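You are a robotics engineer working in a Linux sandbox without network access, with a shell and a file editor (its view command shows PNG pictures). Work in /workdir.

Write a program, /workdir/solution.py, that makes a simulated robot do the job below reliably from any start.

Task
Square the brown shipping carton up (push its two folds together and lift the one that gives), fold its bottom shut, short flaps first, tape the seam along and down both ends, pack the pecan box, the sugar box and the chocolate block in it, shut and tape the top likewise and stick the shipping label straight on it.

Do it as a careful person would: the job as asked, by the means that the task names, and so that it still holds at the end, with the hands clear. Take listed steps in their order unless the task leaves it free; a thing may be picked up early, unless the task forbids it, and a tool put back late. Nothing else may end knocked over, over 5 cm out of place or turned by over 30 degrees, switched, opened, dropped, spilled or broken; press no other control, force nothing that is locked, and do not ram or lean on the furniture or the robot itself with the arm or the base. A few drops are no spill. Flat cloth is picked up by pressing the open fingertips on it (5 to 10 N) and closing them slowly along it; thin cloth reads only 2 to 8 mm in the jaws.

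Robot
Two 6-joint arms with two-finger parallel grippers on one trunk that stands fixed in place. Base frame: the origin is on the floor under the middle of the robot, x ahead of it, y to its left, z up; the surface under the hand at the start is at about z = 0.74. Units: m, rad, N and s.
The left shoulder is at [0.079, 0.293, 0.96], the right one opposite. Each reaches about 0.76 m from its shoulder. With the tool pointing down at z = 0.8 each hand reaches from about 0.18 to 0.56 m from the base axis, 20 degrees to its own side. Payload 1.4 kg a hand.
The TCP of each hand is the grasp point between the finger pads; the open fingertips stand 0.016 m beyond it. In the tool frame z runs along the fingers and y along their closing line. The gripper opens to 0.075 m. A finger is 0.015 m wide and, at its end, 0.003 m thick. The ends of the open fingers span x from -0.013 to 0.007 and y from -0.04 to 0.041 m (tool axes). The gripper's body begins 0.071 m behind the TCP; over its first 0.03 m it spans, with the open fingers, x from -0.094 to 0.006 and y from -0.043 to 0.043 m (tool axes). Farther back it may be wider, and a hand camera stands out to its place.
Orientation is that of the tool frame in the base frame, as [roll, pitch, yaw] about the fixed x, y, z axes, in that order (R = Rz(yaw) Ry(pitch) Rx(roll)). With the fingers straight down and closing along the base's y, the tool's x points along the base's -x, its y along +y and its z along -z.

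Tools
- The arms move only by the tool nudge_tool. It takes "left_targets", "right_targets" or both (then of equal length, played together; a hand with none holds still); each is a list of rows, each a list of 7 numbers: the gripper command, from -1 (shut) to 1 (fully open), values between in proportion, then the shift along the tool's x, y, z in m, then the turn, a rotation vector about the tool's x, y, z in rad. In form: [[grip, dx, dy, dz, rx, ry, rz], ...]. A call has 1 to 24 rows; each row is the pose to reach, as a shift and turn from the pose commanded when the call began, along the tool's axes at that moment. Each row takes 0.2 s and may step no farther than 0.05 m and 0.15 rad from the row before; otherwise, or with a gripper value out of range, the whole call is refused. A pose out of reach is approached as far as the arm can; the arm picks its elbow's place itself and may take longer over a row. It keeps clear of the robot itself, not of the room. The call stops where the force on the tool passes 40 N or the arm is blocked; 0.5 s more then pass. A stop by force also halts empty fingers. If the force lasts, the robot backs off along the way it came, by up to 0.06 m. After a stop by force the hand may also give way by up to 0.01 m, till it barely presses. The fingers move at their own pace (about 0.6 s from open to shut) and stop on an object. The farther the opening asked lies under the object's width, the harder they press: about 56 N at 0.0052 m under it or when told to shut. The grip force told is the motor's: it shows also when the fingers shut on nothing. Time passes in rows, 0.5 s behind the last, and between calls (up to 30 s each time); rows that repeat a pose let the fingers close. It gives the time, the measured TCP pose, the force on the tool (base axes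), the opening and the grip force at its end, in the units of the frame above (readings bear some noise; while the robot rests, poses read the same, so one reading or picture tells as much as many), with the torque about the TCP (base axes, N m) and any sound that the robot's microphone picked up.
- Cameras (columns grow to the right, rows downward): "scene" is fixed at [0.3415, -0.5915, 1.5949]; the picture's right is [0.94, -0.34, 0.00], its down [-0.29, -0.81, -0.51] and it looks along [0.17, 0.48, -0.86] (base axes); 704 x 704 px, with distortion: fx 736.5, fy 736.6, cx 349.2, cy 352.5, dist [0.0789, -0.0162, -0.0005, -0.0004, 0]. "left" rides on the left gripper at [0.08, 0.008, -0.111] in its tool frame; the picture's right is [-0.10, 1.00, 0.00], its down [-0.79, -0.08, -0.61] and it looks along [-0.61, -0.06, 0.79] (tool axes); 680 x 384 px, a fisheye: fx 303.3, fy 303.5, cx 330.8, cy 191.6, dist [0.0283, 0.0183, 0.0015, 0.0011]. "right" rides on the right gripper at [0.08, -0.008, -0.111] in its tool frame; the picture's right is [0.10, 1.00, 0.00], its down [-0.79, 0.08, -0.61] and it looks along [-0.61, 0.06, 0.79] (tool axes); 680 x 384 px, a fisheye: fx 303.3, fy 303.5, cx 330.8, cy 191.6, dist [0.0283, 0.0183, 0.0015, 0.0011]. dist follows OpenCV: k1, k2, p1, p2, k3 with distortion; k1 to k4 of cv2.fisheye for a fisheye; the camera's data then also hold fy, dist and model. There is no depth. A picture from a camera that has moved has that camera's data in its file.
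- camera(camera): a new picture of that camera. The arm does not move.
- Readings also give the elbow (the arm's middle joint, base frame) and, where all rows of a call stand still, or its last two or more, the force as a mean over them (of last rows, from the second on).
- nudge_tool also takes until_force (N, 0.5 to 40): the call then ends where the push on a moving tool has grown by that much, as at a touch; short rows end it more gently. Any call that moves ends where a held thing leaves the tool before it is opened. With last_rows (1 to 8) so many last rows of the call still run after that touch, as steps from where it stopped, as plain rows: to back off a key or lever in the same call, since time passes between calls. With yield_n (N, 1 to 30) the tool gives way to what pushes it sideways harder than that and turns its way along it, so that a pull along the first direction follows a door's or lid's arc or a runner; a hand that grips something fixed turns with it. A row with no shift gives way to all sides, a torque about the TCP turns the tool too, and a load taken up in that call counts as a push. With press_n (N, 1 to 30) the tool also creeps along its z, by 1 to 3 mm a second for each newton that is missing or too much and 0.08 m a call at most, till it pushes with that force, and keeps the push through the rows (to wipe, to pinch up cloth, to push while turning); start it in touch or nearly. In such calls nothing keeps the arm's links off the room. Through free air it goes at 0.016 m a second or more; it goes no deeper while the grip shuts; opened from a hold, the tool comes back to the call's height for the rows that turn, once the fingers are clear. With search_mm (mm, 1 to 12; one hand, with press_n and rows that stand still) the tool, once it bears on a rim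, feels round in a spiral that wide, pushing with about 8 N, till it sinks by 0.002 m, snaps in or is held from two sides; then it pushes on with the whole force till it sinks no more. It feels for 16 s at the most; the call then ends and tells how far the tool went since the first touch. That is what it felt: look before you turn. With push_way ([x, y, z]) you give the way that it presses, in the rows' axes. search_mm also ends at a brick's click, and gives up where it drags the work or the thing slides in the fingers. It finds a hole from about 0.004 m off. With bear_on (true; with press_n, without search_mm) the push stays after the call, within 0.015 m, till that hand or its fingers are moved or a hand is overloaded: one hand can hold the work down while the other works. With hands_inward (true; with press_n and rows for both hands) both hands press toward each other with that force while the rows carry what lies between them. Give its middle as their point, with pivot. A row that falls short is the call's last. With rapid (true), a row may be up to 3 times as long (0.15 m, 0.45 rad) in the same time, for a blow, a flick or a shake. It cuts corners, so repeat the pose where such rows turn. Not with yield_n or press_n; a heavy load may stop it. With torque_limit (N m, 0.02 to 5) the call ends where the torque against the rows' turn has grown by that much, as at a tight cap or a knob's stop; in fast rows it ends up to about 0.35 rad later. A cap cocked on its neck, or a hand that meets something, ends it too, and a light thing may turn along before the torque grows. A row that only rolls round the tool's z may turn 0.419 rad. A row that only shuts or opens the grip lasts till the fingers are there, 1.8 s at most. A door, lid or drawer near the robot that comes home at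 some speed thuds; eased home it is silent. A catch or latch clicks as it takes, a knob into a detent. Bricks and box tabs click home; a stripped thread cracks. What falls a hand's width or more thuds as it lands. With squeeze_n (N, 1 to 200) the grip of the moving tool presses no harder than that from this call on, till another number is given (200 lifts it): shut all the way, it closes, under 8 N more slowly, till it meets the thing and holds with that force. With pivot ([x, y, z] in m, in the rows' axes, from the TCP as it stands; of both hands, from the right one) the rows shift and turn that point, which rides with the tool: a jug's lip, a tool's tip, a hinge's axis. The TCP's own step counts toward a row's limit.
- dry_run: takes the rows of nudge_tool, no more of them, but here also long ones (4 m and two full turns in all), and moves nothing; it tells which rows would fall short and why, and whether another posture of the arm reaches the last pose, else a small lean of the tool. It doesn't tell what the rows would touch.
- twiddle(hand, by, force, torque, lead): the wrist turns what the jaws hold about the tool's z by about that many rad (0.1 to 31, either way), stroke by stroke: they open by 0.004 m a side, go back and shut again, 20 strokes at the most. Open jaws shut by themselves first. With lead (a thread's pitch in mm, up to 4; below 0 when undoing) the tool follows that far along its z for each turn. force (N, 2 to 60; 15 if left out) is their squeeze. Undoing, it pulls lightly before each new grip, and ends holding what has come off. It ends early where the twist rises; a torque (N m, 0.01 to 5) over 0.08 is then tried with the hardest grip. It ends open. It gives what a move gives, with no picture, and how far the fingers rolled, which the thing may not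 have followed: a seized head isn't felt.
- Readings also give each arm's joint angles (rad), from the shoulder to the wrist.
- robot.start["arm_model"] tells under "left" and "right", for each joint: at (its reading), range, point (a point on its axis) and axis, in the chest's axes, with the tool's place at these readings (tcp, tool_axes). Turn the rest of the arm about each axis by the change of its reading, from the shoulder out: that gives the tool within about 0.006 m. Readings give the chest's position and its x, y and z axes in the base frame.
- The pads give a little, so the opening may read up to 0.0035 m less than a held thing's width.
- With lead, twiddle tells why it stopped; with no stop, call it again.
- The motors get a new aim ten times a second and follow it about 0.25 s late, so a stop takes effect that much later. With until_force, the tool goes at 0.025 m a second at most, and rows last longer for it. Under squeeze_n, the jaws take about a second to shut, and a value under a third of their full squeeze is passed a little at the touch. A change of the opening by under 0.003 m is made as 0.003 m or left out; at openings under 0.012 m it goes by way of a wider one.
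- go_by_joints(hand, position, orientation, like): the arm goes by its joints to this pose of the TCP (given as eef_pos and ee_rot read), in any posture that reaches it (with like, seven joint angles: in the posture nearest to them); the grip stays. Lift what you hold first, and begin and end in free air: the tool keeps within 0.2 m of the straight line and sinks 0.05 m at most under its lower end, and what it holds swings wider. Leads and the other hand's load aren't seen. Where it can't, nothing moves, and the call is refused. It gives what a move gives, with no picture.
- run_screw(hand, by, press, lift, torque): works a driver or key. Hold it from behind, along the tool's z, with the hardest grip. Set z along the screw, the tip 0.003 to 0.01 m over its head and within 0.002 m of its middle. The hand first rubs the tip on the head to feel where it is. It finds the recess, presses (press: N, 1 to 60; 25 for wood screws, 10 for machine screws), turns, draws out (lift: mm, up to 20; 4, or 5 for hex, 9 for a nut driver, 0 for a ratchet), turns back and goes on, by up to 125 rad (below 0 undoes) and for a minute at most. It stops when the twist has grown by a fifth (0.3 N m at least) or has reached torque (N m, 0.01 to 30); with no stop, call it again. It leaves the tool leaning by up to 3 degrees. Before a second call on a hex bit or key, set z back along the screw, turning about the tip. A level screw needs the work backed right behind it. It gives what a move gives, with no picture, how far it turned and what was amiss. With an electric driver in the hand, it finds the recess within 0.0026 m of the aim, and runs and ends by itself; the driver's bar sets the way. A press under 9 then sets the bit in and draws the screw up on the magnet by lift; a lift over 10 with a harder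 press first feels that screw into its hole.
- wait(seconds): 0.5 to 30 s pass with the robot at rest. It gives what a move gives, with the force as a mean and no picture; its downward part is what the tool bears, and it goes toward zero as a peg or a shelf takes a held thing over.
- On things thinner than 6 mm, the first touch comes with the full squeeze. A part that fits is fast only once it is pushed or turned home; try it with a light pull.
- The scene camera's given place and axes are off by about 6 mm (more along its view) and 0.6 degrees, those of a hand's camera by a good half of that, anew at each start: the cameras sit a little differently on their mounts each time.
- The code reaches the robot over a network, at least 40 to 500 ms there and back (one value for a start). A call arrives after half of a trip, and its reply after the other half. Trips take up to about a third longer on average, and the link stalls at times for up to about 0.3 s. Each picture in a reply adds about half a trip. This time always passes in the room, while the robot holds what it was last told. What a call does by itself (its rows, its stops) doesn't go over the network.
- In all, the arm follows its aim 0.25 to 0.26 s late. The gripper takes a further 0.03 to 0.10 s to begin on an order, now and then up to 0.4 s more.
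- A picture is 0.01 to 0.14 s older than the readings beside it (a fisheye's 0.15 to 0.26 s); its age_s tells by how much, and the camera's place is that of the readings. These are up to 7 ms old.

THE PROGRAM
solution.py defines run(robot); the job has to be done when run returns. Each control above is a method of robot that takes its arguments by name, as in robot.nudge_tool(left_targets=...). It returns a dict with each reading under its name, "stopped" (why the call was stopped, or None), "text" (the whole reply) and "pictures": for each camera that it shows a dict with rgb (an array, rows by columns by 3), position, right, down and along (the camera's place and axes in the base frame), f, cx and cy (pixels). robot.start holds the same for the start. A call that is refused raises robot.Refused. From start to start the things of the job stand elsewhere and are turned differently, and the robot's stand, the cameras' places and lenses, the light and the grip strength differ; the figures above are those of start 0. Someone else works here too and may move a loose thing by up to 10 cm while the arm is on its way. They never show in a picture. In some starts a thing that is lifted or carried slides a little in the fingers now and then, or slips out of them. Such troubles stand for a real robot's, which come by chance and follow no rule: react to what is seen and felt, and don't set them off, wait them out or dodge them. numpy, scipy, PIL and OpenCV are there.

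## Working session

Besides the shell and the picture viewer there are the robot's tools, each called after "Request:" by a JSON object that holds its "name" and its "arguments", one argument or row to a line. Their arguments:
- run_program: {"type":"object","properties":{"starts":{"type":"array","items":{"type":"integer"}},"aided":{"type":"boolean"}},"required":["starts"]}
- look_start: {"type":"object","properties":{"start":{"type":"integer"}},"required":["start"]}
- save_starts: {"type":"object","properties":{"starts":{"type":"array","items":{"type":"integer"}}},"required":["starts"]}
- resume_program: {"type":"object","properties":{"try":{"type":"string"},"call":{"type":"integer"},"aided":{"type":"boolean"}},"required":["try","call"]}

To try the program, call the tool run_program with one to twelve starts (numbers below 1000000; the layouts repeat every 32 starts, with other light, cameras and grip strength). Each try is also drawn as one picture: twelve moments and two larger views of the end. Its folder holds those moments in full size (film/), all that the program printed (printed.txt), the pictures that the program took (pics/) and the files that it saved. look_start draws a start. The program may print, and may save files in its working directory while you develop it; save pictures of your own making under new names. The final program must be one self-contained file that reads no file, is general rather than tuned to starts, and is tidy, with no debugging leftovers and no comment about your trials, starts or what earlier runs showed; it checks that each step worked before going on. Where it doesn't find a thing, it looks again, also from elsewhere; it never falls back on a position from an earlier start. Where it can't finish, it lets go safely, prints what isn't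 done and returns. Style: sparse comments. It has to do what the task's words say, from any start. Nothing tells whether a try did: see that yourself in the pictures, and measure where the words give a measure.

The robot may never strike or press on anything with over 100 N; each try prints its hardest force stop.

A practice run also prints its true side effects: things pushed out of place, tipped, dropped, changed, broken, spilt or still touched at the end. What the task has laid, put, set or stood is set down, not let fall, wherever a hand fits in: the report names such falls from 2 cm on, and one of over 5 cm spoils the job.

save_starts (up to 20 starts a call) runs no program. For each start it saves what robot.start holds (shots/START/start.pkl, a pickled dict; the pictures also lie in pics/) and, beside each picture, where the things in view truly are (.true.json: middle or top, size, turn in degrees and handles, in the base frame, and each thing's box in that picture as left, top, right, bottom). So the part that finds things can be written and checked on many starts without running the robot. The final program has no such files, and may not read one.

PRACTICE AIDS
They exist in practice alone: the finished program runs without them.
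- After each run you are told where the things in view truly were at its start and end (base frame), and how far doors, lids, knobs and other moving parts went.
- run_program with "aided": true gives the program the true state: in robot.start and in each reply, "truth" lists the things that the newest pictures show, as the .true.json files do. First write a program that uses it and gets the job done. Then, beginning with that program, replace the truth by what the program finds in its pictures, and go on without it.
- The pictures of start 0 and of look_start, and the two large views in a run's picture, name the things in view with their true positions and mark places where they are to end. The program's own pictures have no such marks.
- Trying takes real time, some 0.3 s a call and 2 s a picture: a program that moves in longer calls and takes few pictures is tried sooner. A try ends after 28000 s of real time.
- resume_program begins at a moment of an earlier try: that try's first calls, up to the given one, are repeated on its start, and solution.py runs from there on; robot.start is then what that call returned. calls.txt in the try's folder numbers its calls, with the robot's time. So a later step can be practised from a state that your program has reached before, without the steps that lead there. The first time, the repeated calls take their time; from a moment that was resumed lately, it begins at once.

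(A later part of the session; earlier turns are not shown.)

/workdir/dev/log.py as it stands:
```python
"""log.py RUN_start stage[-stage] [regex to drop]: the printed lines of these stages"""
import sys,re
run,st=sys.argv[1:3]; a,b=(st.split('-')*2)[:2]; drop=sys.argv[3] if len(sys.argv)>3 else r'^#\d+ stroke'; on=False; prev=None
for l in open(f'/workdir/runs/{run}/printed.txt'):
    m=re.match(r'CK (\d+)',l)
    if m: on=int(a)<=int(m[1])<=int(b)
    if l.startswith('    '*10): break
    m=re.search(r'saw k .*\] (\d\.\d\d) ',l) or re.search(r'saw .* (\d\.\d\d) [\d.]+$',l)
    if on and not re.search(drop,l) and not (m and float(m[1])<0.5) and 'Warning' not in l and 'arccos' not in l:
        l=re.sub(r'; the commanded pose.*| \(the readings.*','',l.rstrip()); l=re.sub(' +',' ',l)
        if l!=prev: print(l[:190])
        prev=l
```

View /workdir/runs/101_start22/film.png

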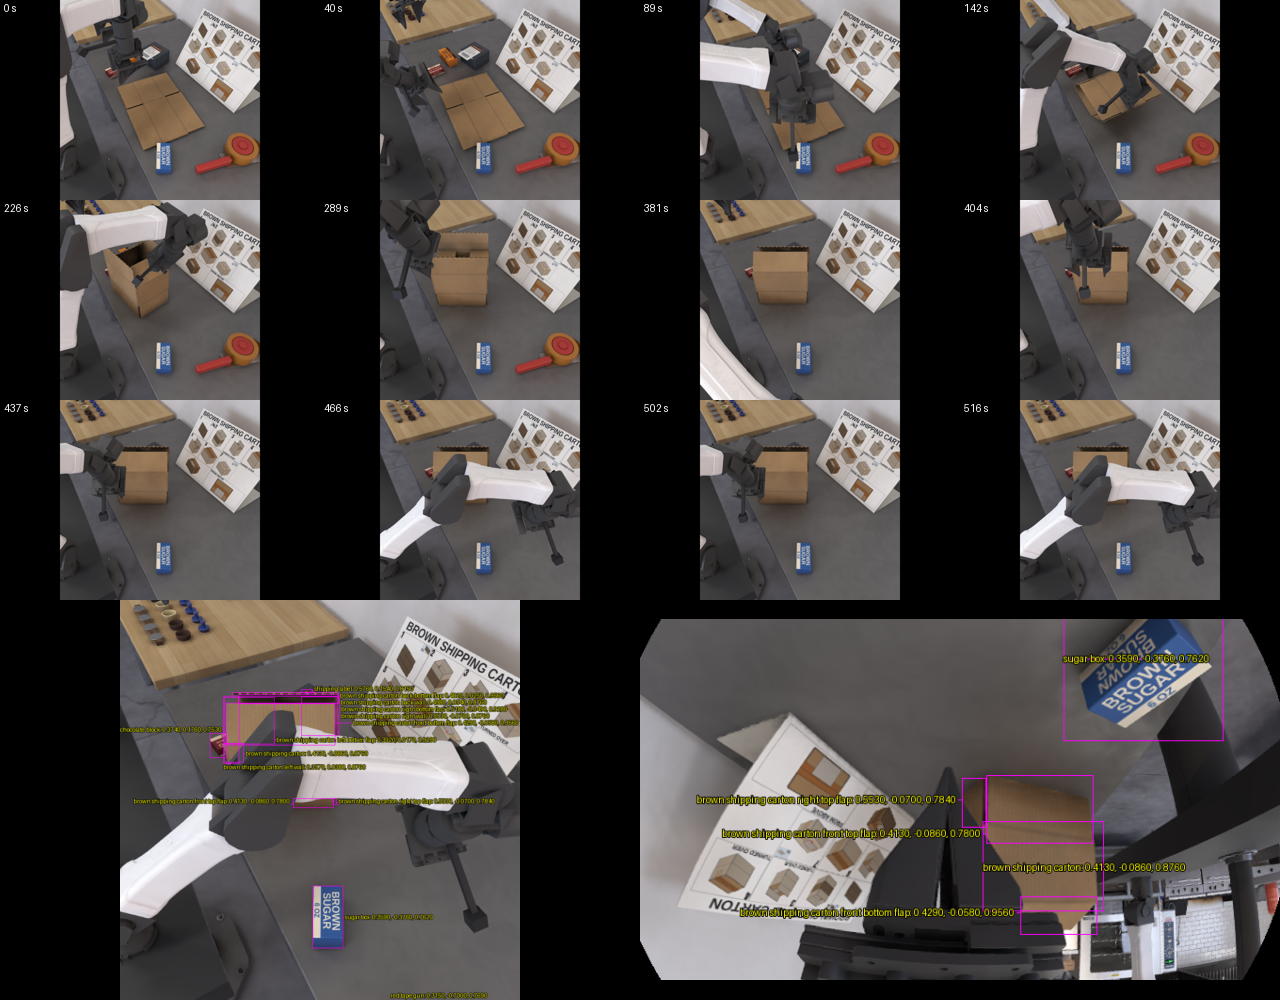

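```bash
cd /workdir; cat src/b_see.py src/c_things.py
```

```text
# ---------------------------------------------------------------- cameras

JOINT_DOUBT = rad(vec(1, 1, 1, 2.5, 2.5, 2.5))
SAG_DOUBT = rad(vec(0.01, 0.06, 0.08, 1, 0.7, 0.5))
MOUNT_DOUBT = vec(0.003, 0.003, 0.003, 0.007, 0.007, 0.007)
SCENE_DOUBT = vec(0.008, 0.008, 0.01, 0.012, 0.012, 0.012)
SHOT_DOUBT = vec(0.001, 0.001, 0.001, 0.004, 0.004, 0.004)
TABLE_POINTS = lattice([box([0.48, 0, TABLE], [0.32, 1, 0])], 0.018)


class Rig:
    """What the readings are off by: each arm's joint zeros, sag and camera mount, and the scene camera's place."""
    PART = {'left': slice(0, 18), 'right': slice(18, 36), 'scene': slice(36, 42)}
    DOUBT = np.r_[np.tile(np.r_[JOINT_DOUBT, SAG_DOUBT, MOUNT_DOUBT], 2), SCENE_DOUBT]

    def __init__(self):
        self.error = np.zeros(len(self.DOUBT))
        self.greys = {name: [vec(100, 100, 100)] for name in self.PART}

    def offsets(self, h, q):
        error = self.error[self.PART[h]]
        return error[:6] + error[6:12] * own_weight(h, q)

    def joints(self, h, read):
        """The true joint angles at a pose as the robot reads it."""
        q = ik(h, *read)[0]
        return q + self.offsets(h, q)

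    def reading(self, h, pose):
        """What the robot reads at a true pose."""
        q = ik(h, *pose)[0]
        return fk(h, q - self.offsets(h, q - self.offsets(h, q)))


class View:
    """One picture, with the robot's posture when it was taken."""

    def __init__(self, name, picture, read, hands, rig):
        self.name, self.read, self.hands, self.rig = name, read, hands, rig
        u, _, v = np.linalg.svd(np.column_stack([picture['right'], picture['down'], picture['along']]))
        self.told = vec(*picture['position']), u @ v
        self.f, self.c = vec(picture['f'], picture.get('fy', picture['f'])), vec(picture['cx'], picture['cy'])
        self.k, self.fisheye = vec(*picture.get('dist', [0] * 5)), picture.get('model') == 'fisheye'
        self.rgb = cv2.GaussianBlur(np.asarray(picture['rgb'])[..., :3].astype(np.float32), (0, 0), 0.8)
        self.size = vec(self.rgb.shape[1], self.rgb.shape[0])
        self.maps = {}
        self.place()
        self.grey = self.table_grey()
        rig.greys[name].append(self.grey)

    def place(self, slip=np.zeros(6)):
        """Sets the camera's pose, and how it shifts and turns with each of the rig's errors."""
        error, (p, R), self.chain = self.rig.error[Rig.PART[self.name]], self.told, np.eye(6)
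        self.q = {h: self.rig.joints(h, self.read[h]) for h in SIDE}
        if self.name in SIDE:
            (p0, R0), (p1, R1) = self.read[self.name], fk(self.name, self.q[self.name])
            p, R = p1 + R1 @ R0.T @ (p - p0), R1 @ R0.T @ R
            P, A = axes(self.name, self.q[self.name])
            turns = np.vstack([np.cross(A, p - P).T, A.T])
            self.chain = np.hstack([turns, turns * own_weight(self.name, self.q[self.name]), np.kron(np.eye(2), R1)])
        twist = self.chain[:, -6:] @ error[-6:] + slip
        self.p, self.R = p + twist[:3], rotv(twist[3:]) @ R

    def project(self, P):
        q, k = (P - self.p) @ self.R, self.k
        if self.fisheye:
            r = np.maximum(np.hypot(q[..., 0], q[..., 1]), 1e-9)
            t = np.minimum(np.arctan2(r, q[..., 2]), 1.5)
            return q[..., :2] * (t * np.polyval([*k[3::-1], 1], t * t) / r)[..., None] * self.f + self.c
        x, y = np.moveaxis(np.clip(q[..., :2] / np.maximum(q[..., 2:], 1e-3), -1.2, 1.2), -1, 0)
        r2 = x * x + y * y
        g = 1 + r2 * (k[0] + r2 * (k[1] + r2 * k[4]))
        return np.stack([x * g + 2 * k[2] * x * y + k[3] * (r2 + 2 * x * x),
                         y * g + k[2] * (r2 + 2 * y * y) + 2 * k[3] * x * y], -1) * self.f + self.c

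    def inside(self, uv, rim=3):
        within = ((uv > rim) & (uv < self.size - 1 - rim)).all(-1)
        return within & (norm(uv - self.c, axis=-1) < 1.1 * self.f[0] - rim)

    def robot(self):
        B = np.vstack([arm_balls(h, self.q[h], self.hands[h]) for h in SIDE])
        return B[norm(B[:, :3] - self.p, axis=1) > B[:, 3] + 0.04]

    def hidden(self, P, boxes=(), margin=0.006):
        """Which points the robot or one of the boxes hides."""
        B = self.robot()
        to, far = B[:, :3] - self.p, norm(P - self.p, axis=-1)
        along = np.clip((P - self.p) / far[:, None] @ to.T, 0, far[:, None])
        miss = (to * to).sum(1) - 2 * along * ((P - self.p) / far[:, None] @ to.T) + along * along
        grown = [(c, R, half + margin) for c, R, half in [*boxes, *TRUNK]]
        return (miss < (B[:, 3] + margin) ** 2).any(1) | (struck(self.p, P, grown) < 1)

    def table_grey(self):
        """The colour that the bare table has in this picture, else the one that it mostly has."""
        uv = self.project(TABLE_POINTS)
        u, v = uv[self.inside(uv) & ~self.hidden(TABLE_POINTS)].astype(int).T
        rgb, grey = self.rgb[v, u] + 1, np.median(self.rig.greys[self.name], 0)
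        for within in (0.16, 0.08, 0.05):
            plain = rgb[norm(rgb / rgb.mean(1, keepdims=True) - grey / grey.mean(), axis=1) < within]
            if len(plain) < 80:
                break
            grey = np.median(plain / plain.mean(1, keepdims=True), 0) * np.median(plain.mean(1))
        return grey

    def map(self, colour):
        """How much each pixel is of this colour, from 0 to 1."""
        if colour not in self.maps:
            rgb = self.rgb / self.grey.astype(np.float32) + 0.03
            total = rgb.sum(-1)
            r, g, b = np.moveaxis(rgb / total[..., None], -1, 0)
            self.maps[colour] = COLOURS[colour](r - b, r - g, total / 3).astype(np.float32)
        return self.maps[colour]

    def sample(self, colour, uv):
        flat = uv.reshape(-1, 2).astype(np.float32)
        pad = np.vstack([flat, np.zeros((-len(flat) % 1024, 2), np.float32)]).reshape(-1, 1024, 2)
        return cv2.remap(self.map(colour), pad, None, cv2.INTER_LINEAR).ravel()[:len(flat)].reshape(uv.shape[:-1])


def ramp(x, low, high):
    return np.clip((x - low) / (high - low), 0, 1)


COLOURS = {
    'warm': lambda warm, red, light: ramp(warm, 0.01, 0.15),
    'tint': lambda warm, red, light: ramp(warm, 0, 1),
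    'plain': lambda warm, red, light: ramp(-warm, -0.13, -0.03),
    'card': lambda warm, red, light: ramp(warm, 0.05, 0.14) * ramp(warm - 1.5 * red, -0.01, 0.03),
    'orange': lambda warm, red, light: ramp(warm, 0.23, 0.3) * ramp(warm - red, 0.06, 0.12),
    'red': lambda warm, red, light: ramp(red - 0.55 * warm, 0.01, 0.07),
    'blue': lambda warm, red, light: ramp(-warm, 0.05, 0.14) * ramp(light, 0.3, 0.6),
    'blue or white': lambda warm, red, light: np.maximum(ramp(-warm, 0.02, 0.14), ramp(light, 1.2, 1.7)),
    'warm or white': lambda warm, red, light: np.maximum(ramp(warm, 0.01, 0.15), ramp(light, 1.2, 1.6)),
    'white': lambda warm, red, light: ramp(light, 1.1, 1.7),
    'slate': lambda warm, red, light: ramp(-warm, 0.005, 0.045) * ramp(-light, -1.1, -0.85),
}


def struck(eye, P, boxes):
    """Where the rays from the eye through the points first meet a box, as a share of the way to the point."""
    first = np.full(len(P), np.inf)
    for c, R, half in boxes:
        o, d = (eye - c) @ R, (P - eye) @ R + 1e-12
        a, b = (-half - o) / d, (half - o) / d
        enter, leave = np.minimum(a, b).max(1), np.maximum(a, b).min(1)
        first = np.where((enter < leave) & (enter > 0), np.minimum(first, enter), first)
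    return first


# ---------------------------------------------------------------- fitting shapes to pictures

def edge_marks(boxes, step):
    """Places along the boxes' edges: (box, point in its half sizes, axis of the edge)."""
    marks = []
    for i, (_, _, half) in enumerate(boxes):
        for axis, signs in itertools.product(range(3), itertools.product((-1, 1), repeat=2)):
            n = int(round(2 * half[axis] / step))
            marks += [(i, np.insert(vec(*signs), axis, (2 * j + 1) / n - 1), axis) for j in range(n)]
    return [np.array(column) for column in zip(*marks)]


def marked(boxes, marks):
    c, R, half = (np.array(column)[marks[0]] for column in zip(*boxes))
    return c + np.einsum('nij,nj->ni', R, half * marks[1]), R[np.arange(len(R)), :, marks[2]]


def outline(view, boxes, marks, cover):
    """The marks that lie on the visible outline, with their pixels and outward normals."""
    P, along = marked(boxes, marks)
    keep = np.flatnonzero(view.inside(view.project(P), 6))
    P, side = P[keep], np.cross(along[keep], P[keep] - view.p) / view.f[0]
    hit = np.array([np.isfinite(struck(view.p, P + t * side, boxes)) for t in (-4, -1.5, -0.3, 0.3, 1.5, 4)])
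    sign = (hit[1] & ~hit[3:].any(0)) * 1 - (hit[4] & ~hit[:3].any(0))
    good = (sign != 0) & (norm(side, axis=1) * view.f[0] > 0.2 * norm(P - view.p, axis=1))
    good[good] = ~view.hidden(P[good], cover)
    keep, P, side = keep[good], P[good], side[good] * sign[good, None]
    uv = view.project(P)
    normal = (view.project(P + 1e-4 * along[keep]) - uv) @ [[0, 1], [-1, 0]]
    normal *= np.sign((normal * (view.project(P + side) - uv)).sum(1, keepdims=True)) / norm(normal, axis=1, keepdims=True)
    return keep, uv, normal


def find_edges(view, colour, uv, normal, reach):
    """How far out along each normal the colour ends; NaN where it doesn't."""
    t = np.arange(-reach - 4, reach + 5)
    line = uv[:, None] + t[:, None] * normal[:, None]
    profile = np.where(view.inside(line, 1), view.sample(colour, line), np.nan)
    drop = np.lib.stride_tricks.sliding_window_view(profile, 7, axis=1) @ vec(0.2, 0.4, 0.4, 0, -0.4, -0.4, -0.2)
    drop, t, rows = np.nan_to_num(drop), t[3:-3], np.arange(len(uv))
    i = 1 + np.argmax((drop * (1 - 0.5 * (t / (reach + 1)) ** 2))[:, 1:-1], axis=1)
    a, b, c = drop[rows, i - 1], drop[rows, i], drop[rows, i + 1]
    return np.where(b > 0.25, t[i] + np.clip((a - c) / (2 * np.minimum(a - 2 * b + c, -1e-6)), -1, 1), np.nan)


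def fit(views, shape, guess, doubt, cover=(), reach=(14, 8, 4, 3), step=0.012, rig=None):
    """Moves shape(values), a dict of boxes by colour, onto its outline in the views; with rig, corrects that too.

    Returns the values, the share of the outline that was found where it should be, and the length looked at.
    """
    n, values, slips = len(guess), np.array(guess, float), np.zeros((len(views), 6))
    marks = {colour: edge_marks(boxes, step) for colour, boxes in shape(values).items()}
    prior = 1 / np.r_[doubt, Rig.DOUBT if rig else [], np.tile(SHOT_DOUBT, len(views))] ** 2
    for far in reach:
        parts, rows, misses = shape(values), [], []
        tried = [shape(values + 1e-3 * d) for d in np.diag(doubt)]
        for colour, boxes in parts.items():
            P = marked(boxes, marks[colour])[0]
            dP = np.stack([(marked(t[colour], marks[colour])[0] - P) / (1e-3 * d) for t, d in zip(tried, doubt)], -1)
            for i, view in enumerate(views):
                keep, uv, normal = outline(view, boxes, marks[colour], cover)
                if not len(keep):
                    continue
                G = np.column_stack([((view.project(P[keep] + 1e-5 * e) - uv) * normal).sum(1) / 1e-5 for e in np.eye(3)])
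                twist = -np.hstack([G, np.cross(P[keep] - view.p, G)])
                J = np.zeros((len(keep), len(prior)))
                J[:, :n] = np.einsum('ni,nij->nj', G, dP[keep])
                J[:, len(prior) - 6 * (len(views) - i):][:, :6] = twist
                if rig:
                    J[:, n:][:, Rig.PART[view.name]] = twist @ view.chain
                rows.append(J)
                misses.append(find_edges(view, colour, uv, normal, far))
        if not rows:
            return values, 0.0, 0.0
        J, miss = np.vstack(rows), np.concatenate(misses)
        found = np.isfinite(miss)
        J, miss, move = J[found], miss[found], np.zeros(len(prior))
        now = np.r_[values - guess, rig.error if rig else [], slips.ravel()]
        for scale in np.geomspace(far, max(1, far / 5), 4):
            w = 1 / (4 + far) / (1 + ((miss - J @ move) / scale) ** 2) ** 2
            move = np.linalg.solve(J.T * w @ J + np.diag(prior), J.T * w @ miss - prior * now)
        values = values + move[:n]
        slips += move[-slips.size:].reshape(slips.shape)
        if rig:
            rig.error += move[n:-slips.size]
        for view, slip in zip(views, slips):
            view.place(slip)
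    fit.slips = slips  # DEV
    for view in views:
        view.place()
    return values, (np.abs(miss - J @ move) < 2).sum() / len(found), step * len(found)


def search(views, parts, centre, spread, tries=1500):
    """The (x, y, yaw) about centre at which the parts, a dict of boxes by colour, best lie on their colours."""
    rng = np.random.default_rng(0)
    clouds = {}
    for colour, boxes in parts.items():
        P = lattice([(c, R, half * 0.92) for c, R, half in boxes], max(half.max() for _, _, half in boxes) / 5)
        clouds[colour] = P[rng.permutation(len(P))[:160]]
    clear = []
    for view in views:
        mask = np.ones(view.rgb.shape[:2], np.uint8)
        B = view.robot()
        B = B[(B[:, :3] - view.p) @ view.R[:, 2] > 0.02]
        for (u, v), r in zip(view.project(B[:, :3]), view.f[0] * (B[:, 3] + 0.004) / norm(B[:, :3] - view.p, axis=1)):
            cv2.circle(mask, (int(u), int(v)), int(r), 0, -1)
        clear.append(mask)

    def score(poses):
        c, s, total = cos(poses[:, 2:]), sin(poses[:, 2:]), 0
        for colour, P in clouds.items():
            W = np.stack([poses[:, :1] + c * P[:, 0] - s * P[:, 1], poses[:, 1:2] + s * P[:, 0] + c * P[:, 1], 0 * c + P[:, 2]], -1)
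            for view, mask in zip(views, clear):
                uv = view.project(W)
                u, v = np.moveaxis(np.clip(uv, 0, view.size - 1).astype(int), -1, 0)
                total = total + (view.inside(uv) * mask[v, u] * (view.map(colour)[v, u] - 0.35)).mean(1)
        return total / len(clouds)

    poses = vec(*centre) + rng.uniform(-1, 1, (tries, 3)) * spread
    shake = np.minimum(spread, vec(0.02, 0.02, 25))
    for _ in range(7):
        scores = score(poses)
        best = poses[np.argsort(-scores)[:20]]
        poses = np.vstack([best, np.repeat(best, 12, 0) + rng.normal(size=(240, 3)) * shake])
        poses, shake = np.clip(poses, np.subtract(centre, spread), np.add(centre, spread)), shake * 0.65
    return best[0]


# ---------------------------------------------------------------- the things

LENGTH, WIDTH, HEIGHT, FLAP, CARD = 0.22, 0.16, 0.111, 0.08, 0.0035
GOODS = {'pecan box': vec(0.115, 0.055, 0.045), 'sugar box': vec(0.1, 0.052, 0.044), 'chocolate block': vec(0.085, 0.05, 0.026)}
LABEL = vec(0.114, 0.076, 0.001)
FEEDER_TOP = TABLE + 0.075
GUN_HEIGHT = TABLE + 0.029
ROLL, ROLLER, GUN_MIDDLE, GUN_WEIGHT = vec(0.0305, 0.009, 0), vec(0.1415, -0.051, 0), vec(0.029, 0.003, 0), 4.4


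class Kind(NamedTuple):
    """What a thing looks like: boxes by colour to search for and to fit the outline of, and boxes to keep off."""
    patches: dict
    edges: dict
    solid: list


def disc(centre, radius, height, n=6):
    return [box(centre, [1.98 * radius, 1.98 * radius * np.tan(np.pi / 2 / n), height], Rz(180 * i / n)) for i in range(n)]


def flat_carton():
    """y runs from the right fold to the left one."""
    plates = [box([0, y, TABLE + z], [HEIGHT + 2 * FLAP - 2 * CARD * (wide == WIDTH), wide, CARD], Rx(rise))
              for y, z, wide, rise in ((0.08, 0.002, LENGTH, 0), (0.11, 0.008, WIDTH, -2), (-0.11, 0.005, WIDTH, -2), (-0.08, 0.011, LENGTH, 0))]
    return Kind({'card': plates}, {'warm': plates}, [box([0, 0, TABLE + 0.006], [HEIGHT + 2 * FLAP, LENGTH + WIDTH, 0.012])])


def packet(size, patches, edge):
    whole = [box([0, 0, TABLE + size[2] / 2], size)]
    return Kind(dict.fromkeys(patches, whole), {edge: whole}, whole)


def gun(z=0.0):
    """Lying on its side, x runs from the handle to the roller."""
    handle, hub = [box([-0.091, -0.017, z], [0.125, 0.022, 0.03])], disc(ROLL + (z + 0.0245) * Z, 0.037, 0.002)
    return Kind({'red': handle + hub[::2]}, {'red': handle + hub, 'warm': handle + disc(ROLL + z * Z, 0.054, 0.048)},
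                [*handle, box(ROLL + z * Z, [0.108, 0.108, 0.058]), box([0.11, -0.035, z], [0.087, 0.056, 0.056])])


def feeder():
    """The label lies about the origin, and its free end stands out toward -x."""
    body, white = box([0.026, 0, TABLE + 0.037], [0.118, 0.12, 0.074]), box([-0.009, 0, FEEDER_TOP], LABEL - 0.018 * X)
    return Kind({'white': [white], 'slate': [box([0.03, y, TABLE + 0.04], [0.1, 0.012, 0.06]) for y in (-0.052, 0.052)]},
                {'white': [white]}, [body, box([0, 0, FEEDER_TOP], LABEL)])


def leaflet():
    """It leans back from the middle of its foot."""
    def spots(places, size):
        return placed([box([0, y, z], size) for y, z in places], TABLE * Z, Ry(30))
    drawings = [*itertools.product((0.15, 0.05, -0.05), (0.227, 0.137)), (-0.15, 0.23), (0.1, 0.05), (-0.1, 0.06)]
    blanks = [(-0.15, 0.14), (0, 0.05), (0.18, 0.05), (-0.18, 0.05)]
    sheet = spots([(0, 0.15)], [0.002, 0.42, 0.3])
    return Kind({'warm': spots(drawings, [0.002, 0.05, 0.05]), 'white': spots(blanks, [0.002, 0.05, 0.07])}, {'white': sheet}, sheet)


KINDS = {'flat carton': flat_carton(), 'tape gun': gun(GUN_HEIGHT), 'label': feeder(), 'leaflet': leaflet(),
         'pecan box': packet(GOODS['pecan box'], ['orange'], 'warm'),
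         'sugar box': packet(GOODS['sugar box'], ['blue', 'blue or white'], 'blue or white'),
         'chocolate block': packet(GOODS['chocolate block'], ['red'], 'warm or white')}


def stood(boxes, place):
    return placed(boxes, vec(place[0], place[1], 0), Rz(place[2]))


def on_table(parts):
    """The shape of rigid parts that stand at (x, y, yaw)."""
    return lambda place: {colour: stood(boxes, place) for colour, boxes in parts.items()}


FLAPS = 'left', 'right', 'near', 'far'
OPEN, TUCKED, AJAR, SHUT = (0, 0, 0, 0), (90, 90, 0, 0), (90, 90, 55, 55), (90, 90, 90, 90)


class Carton(NamedTuple):
    """The squared carton with its flaps' angles. Its axes: v across the seam, u along it, and toward the upper end."""
    c: np.ndarray
    R: np.ndarray
    upper: tuple
    lower: tuple
    skew: float = 0.0

    @property
    def v(self):
        return self.R[:, 0]

    @property
    def u(self):
        return self.R[:, 1]

    @property
    def place(self):
        yaw = heading(self.v) if abs(self.v[2]) < 0.7 else heading(self.u) - 90
        return vec(*self.c[:2], yaw)

    def at(self, v, u, z):
        """A point, from the middle of the upper end."""
        return self.c + self.R @ vec(v, u, HEIGHT / 2 + z)

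    def flap(self, name, angle, end=1):
        """The middle of a flap's hinge, the way from there to its free edge, and its outer normal."""
        s, askew, up = 1 if name in ('left', 'far') else -1, self.R @ Rz(self.skew), end * self.R[:, 2]
        if name in SIDE:
            hinge, out = s * (LENGTH + CARD) / 2 * self.u + (HEIGHT / 2 - CARD) * up, s * askew[:, 1]
        else:
            hinge, out = s * (WIDTH + CARD) / 2 * askew[:, 0] + HEIGHT / 2 * up, s * self.v
        return self.c + hinge, cos(angle) * up - sin(angle) * out, cos(angle) * out + sin(angle) * up

    def plates(self):
        boxes = []
        for name, upper, lower in zip(FLAPS, self.upper, self.lower):
            wide = WIDTH if name in SIDE else LENGTH
            hinge, d, n = self.flap(name, 0)
            boxes.append(box(hinge - d * ((hinge - self.c) @ d), [HEIGHT, wide + CARD, CARD], frame(n, d)))
            for end, angle in ((1, upper), (-1, lower)):
                hinge, d, n = self.flap(name, angle, end)
                boxes.append(box(hinge + d * FLAP / 2, [FLAP, wide, CARD], frame(n, d)))
        return boxes

    def put(self, place, tilt=None, clear=0.0):
        """The same carton at (x, y, yaw), its lowest edge this far over the table."""
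        tilt = Rz(-self.place[2]) @ self.R if tilt is None else tilt
        k = self._replace(c=vec(place[0], place[1], 0), R=Rz(place[2]) @ tilt)
        lowest = min(c[2] - np.abs(R[2]) @ half for c, R, half in k.plates())
        return k._replace(c=k.c + (TABLE + clear - lowest) * Z)


def carton(place, tilt, upper, lower):
    return Carton(vec(0, 0, 0), np.eye(3), upper, lower).put(place, tilt)


STANDING, LYING, ON_END = np.eye(3), Ry(-90), Rx(-90)
```

```bash
cd /workdir; cat src/e_look.py src/d_body.py
```

```text
# ---------------------------------------------------------------- looking

EYE = vec(0.08, 0, -0.111)
WHERE = {'flat carton': ((0.45, 0, 0), (0.2, 0.22, 60)), 'leaflet': ((0.72, 0, 0), (0.2, 0.3, 35)),
         'label': ((0.57, 0.3, 0), (0.22, 0.25, 60)), 'tape gun': ((0.53, -0.3, 0), (0.33, 0.35, 180)),
         'pecan box': ((0.43, 0.2, 0), (0.27, 0.38, 100)), 'chocolate block': ((0.43, 0.2, 0), (0.27, 0.38, 100)),
         'sugar box': ((0.43, -0.2, 0), (0.27, 0.38, 100))}
SIDES = (65, 35), (25, 45), (95, 30), (0, 60)
ROUND_TRIP = (70, 35, 0.5, 0), (70, 35, 0.42, -50), (20, 50, 0.34, -50), (20, 50, 0.34, 0), (45, 35, 0.42, 50), (70, 50, 0.34, 50)


def around(h, target, bearing, rise, far, spin=0):
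    """The pose in which the hand's camera has the target in the free half of its picture."""
    d = Rz(-SIDE[h] * bearing) @ Ry(rise) @ X
    R = frame(d, -Z) @ Rz(SIDE[h] * spin) @ Ry(25.6)
    return target - far * d - R @ EYE, R


class Looker(Body):
    """Finds the things with the cameras."""

    def __init__(self, robot):
        super().__init__(robot)
        self.places, self.carton, self.views, self.look_again, self.attempt = {}, None, [], None, 0

    def shoot(self, name):
        picture = self.robot.camera(camera=name)['pictures'][name]
        return View(name, picture, {h: self.read(h) for h in SIDE}, {h: hand_balls(self.width(h)) for h in SIDE}, self.rig)

    def vantage(self, h, target, far, side):
        """A pose within reach that shows the target, as nearly as may be from this (bearing, rise)."""
        want = vec(*side, far * 300)
        options = itertools.product(range(-45, 121, 15), (20, 35, 45, 60, 75), far * vec(0.7, 0.85, 1, 1.2) * 300)
        room = self.room(h)
        for bearing, rise, reach in sorted(options, key=lambda option: norm((option - want) * (0.6, 1, 1))):
            pose = around(h, target, bearing, rise, reach / 300)
            q, spare = ik(h, *pose)
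            if spare > 0.15 and room(q) > 0.04:
                return pose
        raise Trouble(f'the {h} hand has no place to look from')

    def watch(self, target, hands=SIDE, far=0.45, attempt=0):
        for h in sorted(hands, key=lambda h: -SIDE[h] * self.pose(h)[0][1], reverse=True):
            self.travel(h, self.vantage(h, target, far, SIDES[attempt % 4]))
        self.views = [self.shoot(name) for name in ('scene', *hands)]
        return self.views

    def note(self, name, place):
        self.places[name], self.world[name] = place, stood(KINDS[name].solid, place)

    def match(self, name, views, guess):
        """The thing's place if the views show it near the guess."""
        fits = []
        for x, y in ((0, 0), (0, 0.012), (0, -0.012), (0.012, 0), (-0.012, 0)):
            fits.append(fit(views, on_table(KINDS[name].edges), guess + Rz(guess[2]) @ vec(x, y, 0), vec(0.02, 0.02, 12),
                            self.boxes(name, 'table', 'unknown'), (16, 10, 6, 4, 3), 0.008))
            if fits[-1][1] > 0.75 or fits[0][1] < 0.25:
                break
        place, share, length = max(fits, key=lambda found: found[1])
        self.log_match(name, guess, place, share, length)  # DEV
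        if share > {'leaflet': 0.4, 'tape gun': 0.5}.get(name, 0.55) and share * length > 0.1:
            self.note(name, place)
            return place
        return None

    def seek(self, name, views):
        if name in self.places and (place := self.match(name, views, self.places[name])) is not None:
            return place
        guess = search(views, KINDS[name].patches, *WHERE[name])
        return next((p for turn in (0, 30, -30) if (p := self.match(name, views, guess + turn * Z)) is not None), None)

    def still_there(self, name, *cameras):
        place = self.places[name]
        seen = self.match(name, [self.shoot(camera) for camera in cameras], place)
        return seen is not None and norm((seen - place) * (1, 1, 0.001)) < 0.02

    def find(self, name, hands, views=()):
        """Looks for a thing, from ever other places, and gives (x, y, yaw)."""
        for attempt in range(-bool(views), 4):
            if attempt >= 0:
                about = self.places[name] if name in self.places and attempt < 2 else WHERE[name][0]
                views = self.watch(vec(*about[:2], TABLE + 0.03), hands, 0.45 if len(hands) > 1 else 0.36, attempt)
            place = self.seek(name, views)
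            if place is not None:
                return place
        raise Trouble(f'the {name} is not to be seen')

    def calibrate(self):
        """Looks at the flat carton from many postures, and learns from that what the readings are off by."""
        self.world['unknown'] = [box([0.5, 0, TABLE], [0.5, 1.1, 0.16]), box([0.75, 0, 0.87], [0.2, 0.7, 0.27])]
        middle, kind = vec(0.44, 0, TABLE + 0.02), KINDS['flat carton']
        for h in SIDE:
            self.travel(h, around(h, middle, *ROUND_TRIP[0]), 0.075)
        for _ in range(3):
            views = [self.shoot(name) for name in ('scene', *SIDE)]
            for h, s in SIDE.items():
                low = [(vec(x, s * y, z), Rz(-s * yaw) @ Ry(-pitch) @ DOWN)
                       for x, y, z, yaw, pitch in ((0.42, 0.15, 0.88, 0, 20), (0.45, 0.05, 0.89, 75, 15), (0.38, 0.1, 0.9, 30, 45))]
                for pose in [around(h, middle, *view) for view in ROUND_TRIP[1:]] + low:
                    self.travel(h, pose)
                    views.append(self.shoot(h))
                self.travel(h, around(h, middle, *ROUND_TRIP[0]))
            guess = search(views[:3], kind.patches, *WHERE['flat carton'])
            place, share, _ = fit(views, on_table(kind.edges), guess, vec(0.05, 0.05, 10), reach=(40, 30, 20, 12, 6, 4, 3), rig=self.rig)
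            self.log_match('flat carton', guess, place, share, 0)  # DEV
            if share > 0.75:
                self.note('flat carton', place)
                for name in list(WHERE)[1:]:
                    self.find(name, ['left' if WHERE[name][0][1] > 0 else 'right'], views)
                del self.world['unknown']
                return
            self.rig.error[:] = 0
        raise Trouble('the flat carton is not to be seen')

    def expect(self, k):
        self.carton, self.world['carton'] = k, k.plates()

    def match_carton(self, views, k, skew=3.0, flaps=4.0):
        """The carton that the views show at or near k, and the share of its outline that they bear out."""
        def shaped(v):
            return k._replace(skew=v[3], upper=tuple(v[4:8])).put(v[:3])

        def shape(v):
            return {'warm': shaped(v)._replace(lower=tuple(v[8:])).plates()}

        def fitted(guess):
            doubt = np.r_[0.02, 0.02, 10, skew, np.broadcast_to(flaps, 4), [0.1 if angle else 4 for angle in k.lower]]
            values, share, length = fit(views, shape, np.r_[guess, k.skew, k.upper, k.lower], doubt, self.boxes('carton', 'table'), (20, 12, 8, 5, 3))
            self.log_carton(guess, shaped(values), share, length)  # DEV
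            return shaped(values), share * min(1, length / 0.3)

        fits = [fitted(k.place)]
        if fits[0][1] < 0.78:
            fits.append(fitted(search(views, {'card': k.put(vec(0, 0, 0)).plates()}, k.place, (0.13, 0.13, 35), 500)))
        return max(fits, key=lambda found: found[1])

    def see_carton(self, *expected, enough=0.78, **doubts):
        """Looks at the carton, which is in one of these states."""
        self.look_again = partial(self.see_carton, *expected, enough=1, **doubts)
        for attempt in range(3):
            views, fits = self.watch(self.carton.c, attempt=attempt), []
            for k in expected:
                fits.append(self.match_carton(views, k, **doubts))
                if fits[-1][1] > enough:
                    break
            k, share = max(fits, key=lambda found: found[1])
            if share > (0.55 if self.attempt < 2 else 0.45):
                self.look_again = None
                return self.expect(k)
        raise Trouble('the carton is not as expected')

    def approach(self, *stops):
        """Takes hands to the carton, each to (hand, pose, opening), and makes sure that it has not been moved meanwhile."""
        for stop in stops:
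            self.travel(*stop)
        seen, share = self.match_carton([self.shoot(name) for name in ('scene', *SIDE)], self.carton)
        if share < 0.4:
            raise Trouble('the carton is not where it was')
        if share > 0.6 and norm((seen.place - self.carton.place) * (1, 1, 0.002)) > 0.022:
            self.expect(seen)
            raise Trouble('the carton has been moved')

    @contextmanager
    def handling(self, *outcomes, **doubts):
        """Looks afterwards which of these states the carton is in, even if the handling failed."""
        try:
            yield
            self.expect(outcomes[0])
        except Trouble as trouble:
            print(trouble)
            self.failed('handling', trouble)  # DEV
            self.let_go()
            self.world['carton'] = self.world['carton'] + outcomes[0].plates()
            doubts['enough'] = 1
        self.see_carton(*outcomes, **doubts)

# ---------------------------------------------------------------- moving

EMPTY = np.zeros((0, 4))
FRICTION = vec(0.3, 0.5, 0.5, 0.06, 0.04, 0.04)
JOINT_REACH = vec(0.45, 0.45, 0.35, 0.25, 0.2, 0.1)


class Slipped(Trouble):
    """What a hand held has left it."""


def margin(h, poses):
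    return min(ik(h, *pose)[1] for pose in poses)


def choose(options, cost, worth, enough):
    """The option of the most worth less cost; its worth is the least of the figures that worth(option) gives, and enough at most."""
    best, most = None, -np.inf
    for price, option in sorted(((cost(option), option) for option in options), key=lambda pair: pair[0]):
        if enough - price <= most:
            break
        value = enough
        for figure in worth(option):
            value = min(value, figure)
            if value - price <= most:
                break
        else:
            best, most = option, value - price
    choose.most = most  # DEV
    return best


def find_way(q0, q1, room, want):
    """Joint angles by which to pass from q0 to q1 so that room(q) stays over want, or over what the ends have."""
    ends = [(q, room(q) - 0.003) for q in (q0, q1)]

    def span(a, b):
        return norm((a - b) * JOINT_REACH)

    def free(a, b):
        n = int(span(a, b) / 0.015) + 1
        between = (a + (b - a) * i / n for i in sorted(range(1, n + 1), key=lambda i: -(i & -i)))
        return all(room(q) > min(want, *(gap + 0.15 * span(q, end) for end, gap in ends)) for q in between)

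    if free(q0, q1):
        return [q1]
    rng, trees = np.random.default_rng(0), [[[q0]], [[q1]]]
    for turn in range(1500):
        this, that = trees[turn % 2], trees[1 - turn % 2]
        aim = np.clip(q0 + (q1 - q0) * rng.random() + rng.normal(size=6) * 0.45, LOW + 0.15, HIGH - 0.15)
        branch = min(this, key=lambda way: span(way[-1], aim))
        q = branch[-1] + (aim - branch[-1]) * min(1, rng.choice([0.04, 0.15]) / span(branch[-1], aim))
        if q[2] < 0.45 or not free(branch[-1], q):
            continue
        this.append(branch + [q])
        rest = min(that, key=lambda way: span(way[-1], q))
        if free(q, rest[-1]):
            way, short, i = (this[-1] + rest[::-1])[::1 - 2 * (turn % 2)], [], 0
            while i < len(way) - 1:
                i = next(j for j in range(len(way) - 1, i, -1) if j == i + 1 or free(way[i], way[j]))
                short.append(way[i])
            return short
    return None


class Body:
    """Moves the arms in true poses, round what is known to be in the way."""

    def __init__(self, robot):
        self.robot, self.rig, self.reply, self.heard = robot, Rig(), robot.start, ''
        self.sent = {h: self.read(h) for h in SIDE}
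        self.opening = {h: self.width(h) for h in SIDE}
        self.load = dict.fromkeys(SIDE, EMPTY)
        self.world = {'table': [box([0.77, 0, TABLE - 0.05], [1.2, 2, 0.1])]}

    def read(self, h):
        return vec(*self.reply[h + '_eef_pos']), Rotation.from_euler('xyz', self.reply[h + '_ee_rot']).as_matrix()

    def pose(self, h):
        return fk(h, self.rig.joints(h, self.read(h)))

    def aim(self, h):
        return fk(h, self.rig.joints(h, self.sent[h]))

    def tip(self, h, at=TIP):
        p, R = self.pose(h)
        return p + R @ at

    def width(self, h):
        return self.reply[h + '_width']

    def push(self, h, point, *known):
        """The force that the arm exerts at this point, from how far its joints trail their aim."""
        q = ik(h, *self.read(h))[0]
        spare = (ik(h, *self.sent[h])[0] - q) * STIFFNESS - sum(torques(h, q, *load) for load in known)
        return np.linalg.lstsq(np.column_stack([torques(h, q, point, e) / FRICTION for e in np.eye(3)]), spare / FRICTION, rcond=None)[0]

    def wait(self, seconds):
        self.reply = self.robot.wait(seconds=seconds)

    def rows(self, ways, step, turn):
        """The poses of both hands in steps, as the robot has to read them."""
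        rows, at = {h: [] for h in ways}, {h: self.aim(h) for h in ways}
        for i in range(max(map(len, ways.values()))):
            to = {h: way[min(i, len(way) - 1)] for h, way in ways.items()}
            spin = {h: logr(to[h][1] @ at[h][1].T) for h in ways}
            n = int(max(max(norm(to[h][0] - at[h][0]) / step, norm(spin[h]) / turn) for h in ways) - 1e-6) + 1
            for h, (p, R) in at.items():
                poses = [(p + (to[h][0] - p) * t, rotv(spin[h] * t) @ R) for t in np.arange(1, n + 1) / n]
                if margin(h, poses) < -0.12:
                    raise Trouble(f'the {h} hand cannot reach {to[h][0].round(2)}')
                rows[h] += [self.rig.reading(h, pose) for pose in poses]
            at = to
        return rows

    def move(self, ways, step=0.015, turn=0.1, opening=None, at_once=False, **options):
        """Takes each hand through its list of poses; the jaws go to their new opening along the way.

        A hard push has to pass within one call (at_once): an arm that ends a call far behind its aim counts as blocked.
        """
        rows, before = self.rows(ways, step, turn), dict(self.opening)
        total = max(map(len, rows.values()))
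        if at_once and total > 24 and step < 0.04:
            return self.move(ways, 1.1 * step, min(0.14, 1.1 * turn), opening, at_once, **options)
        for part in np.array_split(np.arange(total), -(-total // 24)):
            targets = {}
            for h in ways:
                (p, R), widths = self.sent[h], np.linspace(before[h], (opening or before).get(h, before[h]), total + 1)[1:]
                targets[h + '_targets'] = [vec(np.clip(widths[i] / 0.0375 - 1, -1, 1), *R.T @ (rows[h][i][0] - p),
                                               *logr(R.T @ rows[h][i][1])).tolist() for i in part]
                self.opening[h] = widths[part[-1]]
            self.reply = self.robot.nudge_tool(**targets, **options)
            self.heard += str(self.reply.get('heard') or '')
            self.sent.update({h: rows[h][part[-1]] for h in ways})
            why = self.reply['stopped'] or next((text for key, text in self.reply.items() if 'out of reach' in key), None)
            if why:
                idle = {h: [self.aim(h)] for h in SIDE if h not in ways and self.reply['stopped']}
                self.sent = {h: self.read(h) if h in ways or h in idle else self.sent[h] for h in SIDE}
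                if any(norm(self.aim(h)[0] - way[0][0]) > 0.01 for h, way in idle.items()):
                    self.move({**{h: [self.aim(h)] for h in ways}, **idle})
                if 'left the tool' in str(why):
                    self.load = dict.fromkeys(SIDE, EMPTY)
                    raise Slipped(why)
                raise Trouble(why)

    def go(self, h, *poses, opening=None, **options):
        self.move({h: poses}, opening=None if opening is None else {h: opening}, **options)

    def jaws(self, h, opening, **options):
        self.go(h, self.aim(h), opening=opening, **options)

    def settle(self, h, pose):
        """Goes to a pose through free air, and makes up for most of what the joints' friction leaves."""
        self.go(h, pose)
        for _ in range(2):
            short = pose[0] - self.pose(h)[0]
            if norm(short) > 0.002:
                self.go(h, (self.aim(h)[0] + 0.7 * np.clip(short, -0.008, 0.008), pose[1]))

    def shape(self, h, width=None):
        return np.vstack([hand_balls(self.width(h) if width is None else width), self.load[h]])

    def boxes(self, *but):
        return [b for name, boxes in self.world.items() if name not in but for b in boxes]

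    def room(self, h, but=(), width=None, alone=False):
        """A function of the joint angles: how far this arm stays from everything else."""
        hand, boxes, o = self.shape(h, width), self.boxes(*but), OTHER[h]
        other = arm_balls(o, ik(o, *self.pose(o))[0], self.shape(o))

        def gap(q):
            B = arm_balls(h, q, hand)
            trunk = (distance(TRUNK, B[:len(hand), :3]) - B[:len(hand), 3]).min()
            return min((distance(boxes, B[:, :3]) - B[:, 3]).min(), 1 if alone else apart(B, other), trunk, 5 * trunk)
        return gap

    def ease(self, h, poses, but=(), width=None):
        """One figure, in m, for how well poses keep off things and off the joints' limits."""
        solved = [ik(h, *pose) for pose in poses]
        least = 0.1 * (min(m for _, m in solved) - 0.03)
        if least < 0:
            return least - 0.05
        room = self.room(h, but, width, alone=True)
        return min(least, *(room(q) for q, _ in solved))

    def travel(self, h, pose, opening=None):
        """Takes a hand to a pose by a free way."""
        if opening is not None and abs(opening - self.opening[h]) > 0.003:
            self.jaws(h, opening)
        q0, (q1, spare), room = ik(h, *self.aim(h))[0], ik(h, *pose), self.room(h)
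        if norm((q1 - q0) * JOINT_REACH) < 0.002:
            return
        way = spare > 0 and (find_way(q0, q1, room, 0.03) or find_way(q0, q1, room, 0.01))
        if not way:
            raise Trouble(f'the {h} hand has no free way to {pose[0].round(2)}')
        poses = [self.aim(h)]
        for a, b in zip([q0] + way, way):
            fine = [fk(h, q) for q in np.linspace(a, b, int(np.abs(b - a).max() / 0.01) + 2)]
            for this, (p, R) in zip(fine, fine[1:]):
                if norm(p - poses[-1][0]) > 0.04 or norm(logr(R @ poses[-1][1].T)) > 0.135:
                    poses.append(this)
            poses.append(fine[-1])
        self.go(h, *poses[1:], step=0.045, turn=0.14)
        self.arrive(h, 0.07 if len(self.load[h]) else 0.016)

    def arrive(self, h, within):
        """Lets the arm come to rest; if it stays off its aim, that is given to it anew."""
        def off():
            return norm(self.read(h)[0] - self.sent[h][0])

        if off() > within / 2:
            self.log_off(h, off())  # DEV
            self.wait(0.5)
        if off() > within:
            self.log_off(h, off(), True)  # DEV
            with suppress(self.robot.Refused):
                self.reply = self.robot.go_by_joints(hand=h, position=self.sent[h][0].tolist(), like=list(self.reply[h + '_joint angles']),
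                                                     orientation=Rotation.from_matrix(self.sent[h][1]).as_euler('xyz').tolist())
            self.log_off(h, off(), True)  # DEV
            if self.reply['stopped']:
                self.sent = {h: self.read(h) for h in SIDE}
            if self.reply['stopped'] or off() > within + 0.025:
                raise Trouble(f'the {h} hand does not get to its place')

    def withdraw(self, h, by=0.05, opening=None, aside=np.zeros(3)):
        """Lets off the push and backs the hand away along its fingers."""
        if opening is not None:
            self.go(h, self.pose(h))
            self.jaws(h, opening)
        p, R = self.pose(h)
        ends = (back((p + share * aside, R), share * by) for share in (1, 0.75, 0.5))
        self.go(h, next((end for end in ends if margin(h, [end]) > 0), (p, R)), step=0.02)

    def let_go(self):
        """Lets off all push at once, opens the jaws if they hold something, and backs both hands away."""
        with suppress(Trouble):
            self.move({h: [self.pose(h)] for h in SIDE})
        for h in SIDE:
            with suppress(Trouble):
                self.load[h] = EMPTY
                self.withdraw(h, 0.06, max(self.opening[h], self.width(h) + 0.015) if self.width(h) > 0.001 else 0)
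```

```bash
cd /workdir; python3 dev/log.py 101_start34 10-11 'stroke|shoved' | cut -c1-190 | grep -v "^#6[0-9][0-9] saw tape" | head -90
```

```text
CK 10 call 463 time 764 real 1899
#463 seam spot [ 0.44 -0.01 61. ] [0.018 0.028 0.057 0.017]
#468 saw k (412 -37 9) sk3 [90 90 0 -1] 0.87 2.2 | c(416 -35 797) y9 th87 fb90 lb90 lt91 rt81
#472 lugged c(446 -7 797) y58 th87 fb90 lb90 lt91 rt81
#472 l(410 -87 898) F[ 1 0 -1] f[-3 4 0] r(295 -243 981) F[-1 -1 3] f[0 0 0]
#480 saw k (440 -10 60) sk4 [90 90 0 1] 0.80 3.0 | c(446 -7 797) y58 th87 fb90 lb90 lt91 rt81
CK 10swivelled call 480 time 784 real 1966
#485 saw k (439 -11 59) sk5 [90 90 0 -2] 0.77 3.1 | c(446 -7 797) y58 th87 bb90 fb90 lt91 rt81
#516 saw k (441 -10 59) sk3 [90 90 54 55] 0.87 2.7 | c(446 -6 797) y58 th87 bb90 bt53 fb90 ft53 lt91 rt90
CK 10held call 516 time 844 real 2122
#519 saw tape gu (544 -324 76) e(-9 -3 0) 0.83 1.4
#522 saw tape gu (545 -321 76) e(-8 0 0) 0.95 0.9
#528 gripped tape gun 0.0218 c(446 -6 797) y58 th87 bt53 ft53 lt91 rt90
#528 l(322 193 982) F[-1 1 2] f[ 0 -1 -1] r(548 -378 754) F[ 0 0 -1] f[-4 2 2]
#528 way 10 [ 0.556 -0.371 0.82 ] [ 0.521 -0.368 0.883] [ 0.533 -0.312 0.931] [ 0.547 -0.209 1.123]
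#531 off right 39
#533 in hand [-0.001 -0. 0.002 0.452] 0.937 0.252
#538 saw k (448 -12 60) sk3 [89 89 54 53] 0.83 1.7 | c(446 -6 797) y58 th87 bt53 fb90 ft53 lb90 lt91 rb90 rt90
#540 spanned c(446 -6 797) y58 th87 bt89 fb90 ft90 lb90 lt91 rb90 rt90
#540 l(413 7 854) F[ 1 -1 -15] f[ 0 1 14] r(591 -82 1074) F[1 0 4] f[-1 -1 -4]
#542 sighted [0.008 0. 0.01 ] [0.001] 1.0 0.667
#547 roller true (-5 -125 -54) b86 s0 est (0 -118 -47) c(446 -6 797) y58 th87 bt89 fb90 ft90 lt91 rt90
#565 roller true (-6 94 13) b41 s0 est (-2 99 17) c(446 -6 797) y58 th87 bt90 fb90 ft90 lt91 rt90
#573 roller true (-1 125 -31) b40 s-3 est (-1 123 -27) c(446 -6 797) y58 th87 bt90 fb90 ft90 lt91 rt90
#575 roller true (1 125 -49) b40 s-4 est (0 123 -44) c(446 -6 797) y58 th87 bt90 fb90 ft90 lt91 rt90
SLIP #583 8.1s r(563 -343 957) time: 938.2
left_eef_pos: [0.4442, 0.0629, 0.8636]
left_ee_rot: [-2.452, 0.257, 2.836]
left_contact_force: [0.7, 1.0, 22.8]
left_torque: [-0.17, 0.14, -0.04]
left_width: 0.0
left_gripper_force: 44.1
left_joint angles: [0.316, 0.712, 0.0, 1.463, 0.702, 0.885, 0.014]
left_elbow: [0.2431, 0.2401, 1.160
#592 saw k (442 -10 59) sk3 [90 90 90 90] 0.84 2.6 | c(446 -6 797) y58 th87 bt90 fb90 ft90 lt91 rt90
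#592 taped [ 13 14 -15 10 10 11 12 12 14 21 22 13 13 -15 10 10 11 11 12 13 22 21]
shut and tape the top: the tape does not cover the seam
#604 work:2175 seal:1864
CK 10held call 611 time 971 real 2485
the tape gun is not to be seen
#623 handling:1040 seal:1857 tape:1802 take_gun:1681 find:959
#635 saw k (442 -9 59) sk3 [90 90 90 90] 0.84 2.6 | c(446 -6 797) y58 th87 bt90 fb90 ft90 lt91 rt90
#635 saw k (442 -9 59) sk3 [90 90 55 59] 0.81 2.4 | c(446 -6 797) y58 th87 bt90 fb90 ft90 lt91 rt90
#635 taped [14 14 10 10 11 11 12 13 14 23 22 13 14 10 10 10 11 12 13 14 21 22]
CK 11 call 647 time 1008 real 2590
#648 off left 12
#651 saw label (471 349 4) e(-7 2 1) 0.89 0.6
#653 saw label (473 346 3) e(-5 -1 0) 0.89 0.3
#653 nip (38, 0, -1) 0.007
#655 off left 9
#658 saw label (470 347 3) e(-8 0 0) 0.73 0.6
STOP l(435 346 828) f[ 2 0 -1] r(442 -301 957) f[ 1 -1 0] : 1, the hardest at 40 N stopped in row 1 (left hand): the force on the tool passed its limit at 40 N
stick the label on: stopped in row 1 (left hand): the force on the tool passed its limit at 40 N
#662 work:2175 label:2138 take_label:2074 jaws:781 go:778 move:2242 move:775
#672 saw label (548 256 2) e(148 -212 -28) 0.50 0.2
#676 off left 8
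#680 off left 9
stick the label on: the label is not to be seen
#683 work:2175 label:2138 take_label:2055 find:959
stick the label on: the label is not to be seen
#702 work:2175 label:2138 take_label:2055 find:959
#712 saw label (539 258 3) e(138 -212 -28) 0.50 0.2
#716 off left 9
#722 saw label (556 262 94) e(111 -39 4) 0.53 0.3
#722 saw label (575 265 6) e(130 -36 -84) 0.60 0.3
#723 off left 8
#728 saw label (594 255 5) e(114 -128 -25) 0.61 0.2
#729 off left 11
#731 saw label (604 267 8) e(55 -10 -52) 0.60 0.2
#731 nip (30, 0, -1) 0.01
#739 saw label (606 254 6) e(91 111 86) 0.63 0.2
#740 off left 9
#743 saw label (597 260 7) e(82 117 87) 0.82 0.2
#744 off left 9
#746 saw label (605 269 8) e(90 126 88) 0.61 0.2
#746 nip (30, 0, -1) 0.01
#753 saw label (607 255 6) e(92 112 86) 0.60 0.2
#754 off left 10
#757 saw label (597 260 7) e(82 117 87) 0.83 0.2
#759 saw label (606 269 8) e(91 126 88) 0.59 0.3
#759 nip (30, 0, -1) 0.01
#760 off left 8
stick the label on: the label cannot be picked up
#763 work:2175 label:2138 take_label:2077
#772 off left 8
#775 saw label (615 266 7) e(100 123 87) 0.58 0.2
#776 off left 8
#778 saw label (611 271 8) e(96 128 88) 0.61 0.2
#778 nip (30, 0, -1) 0.01
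#785 off left 8
```

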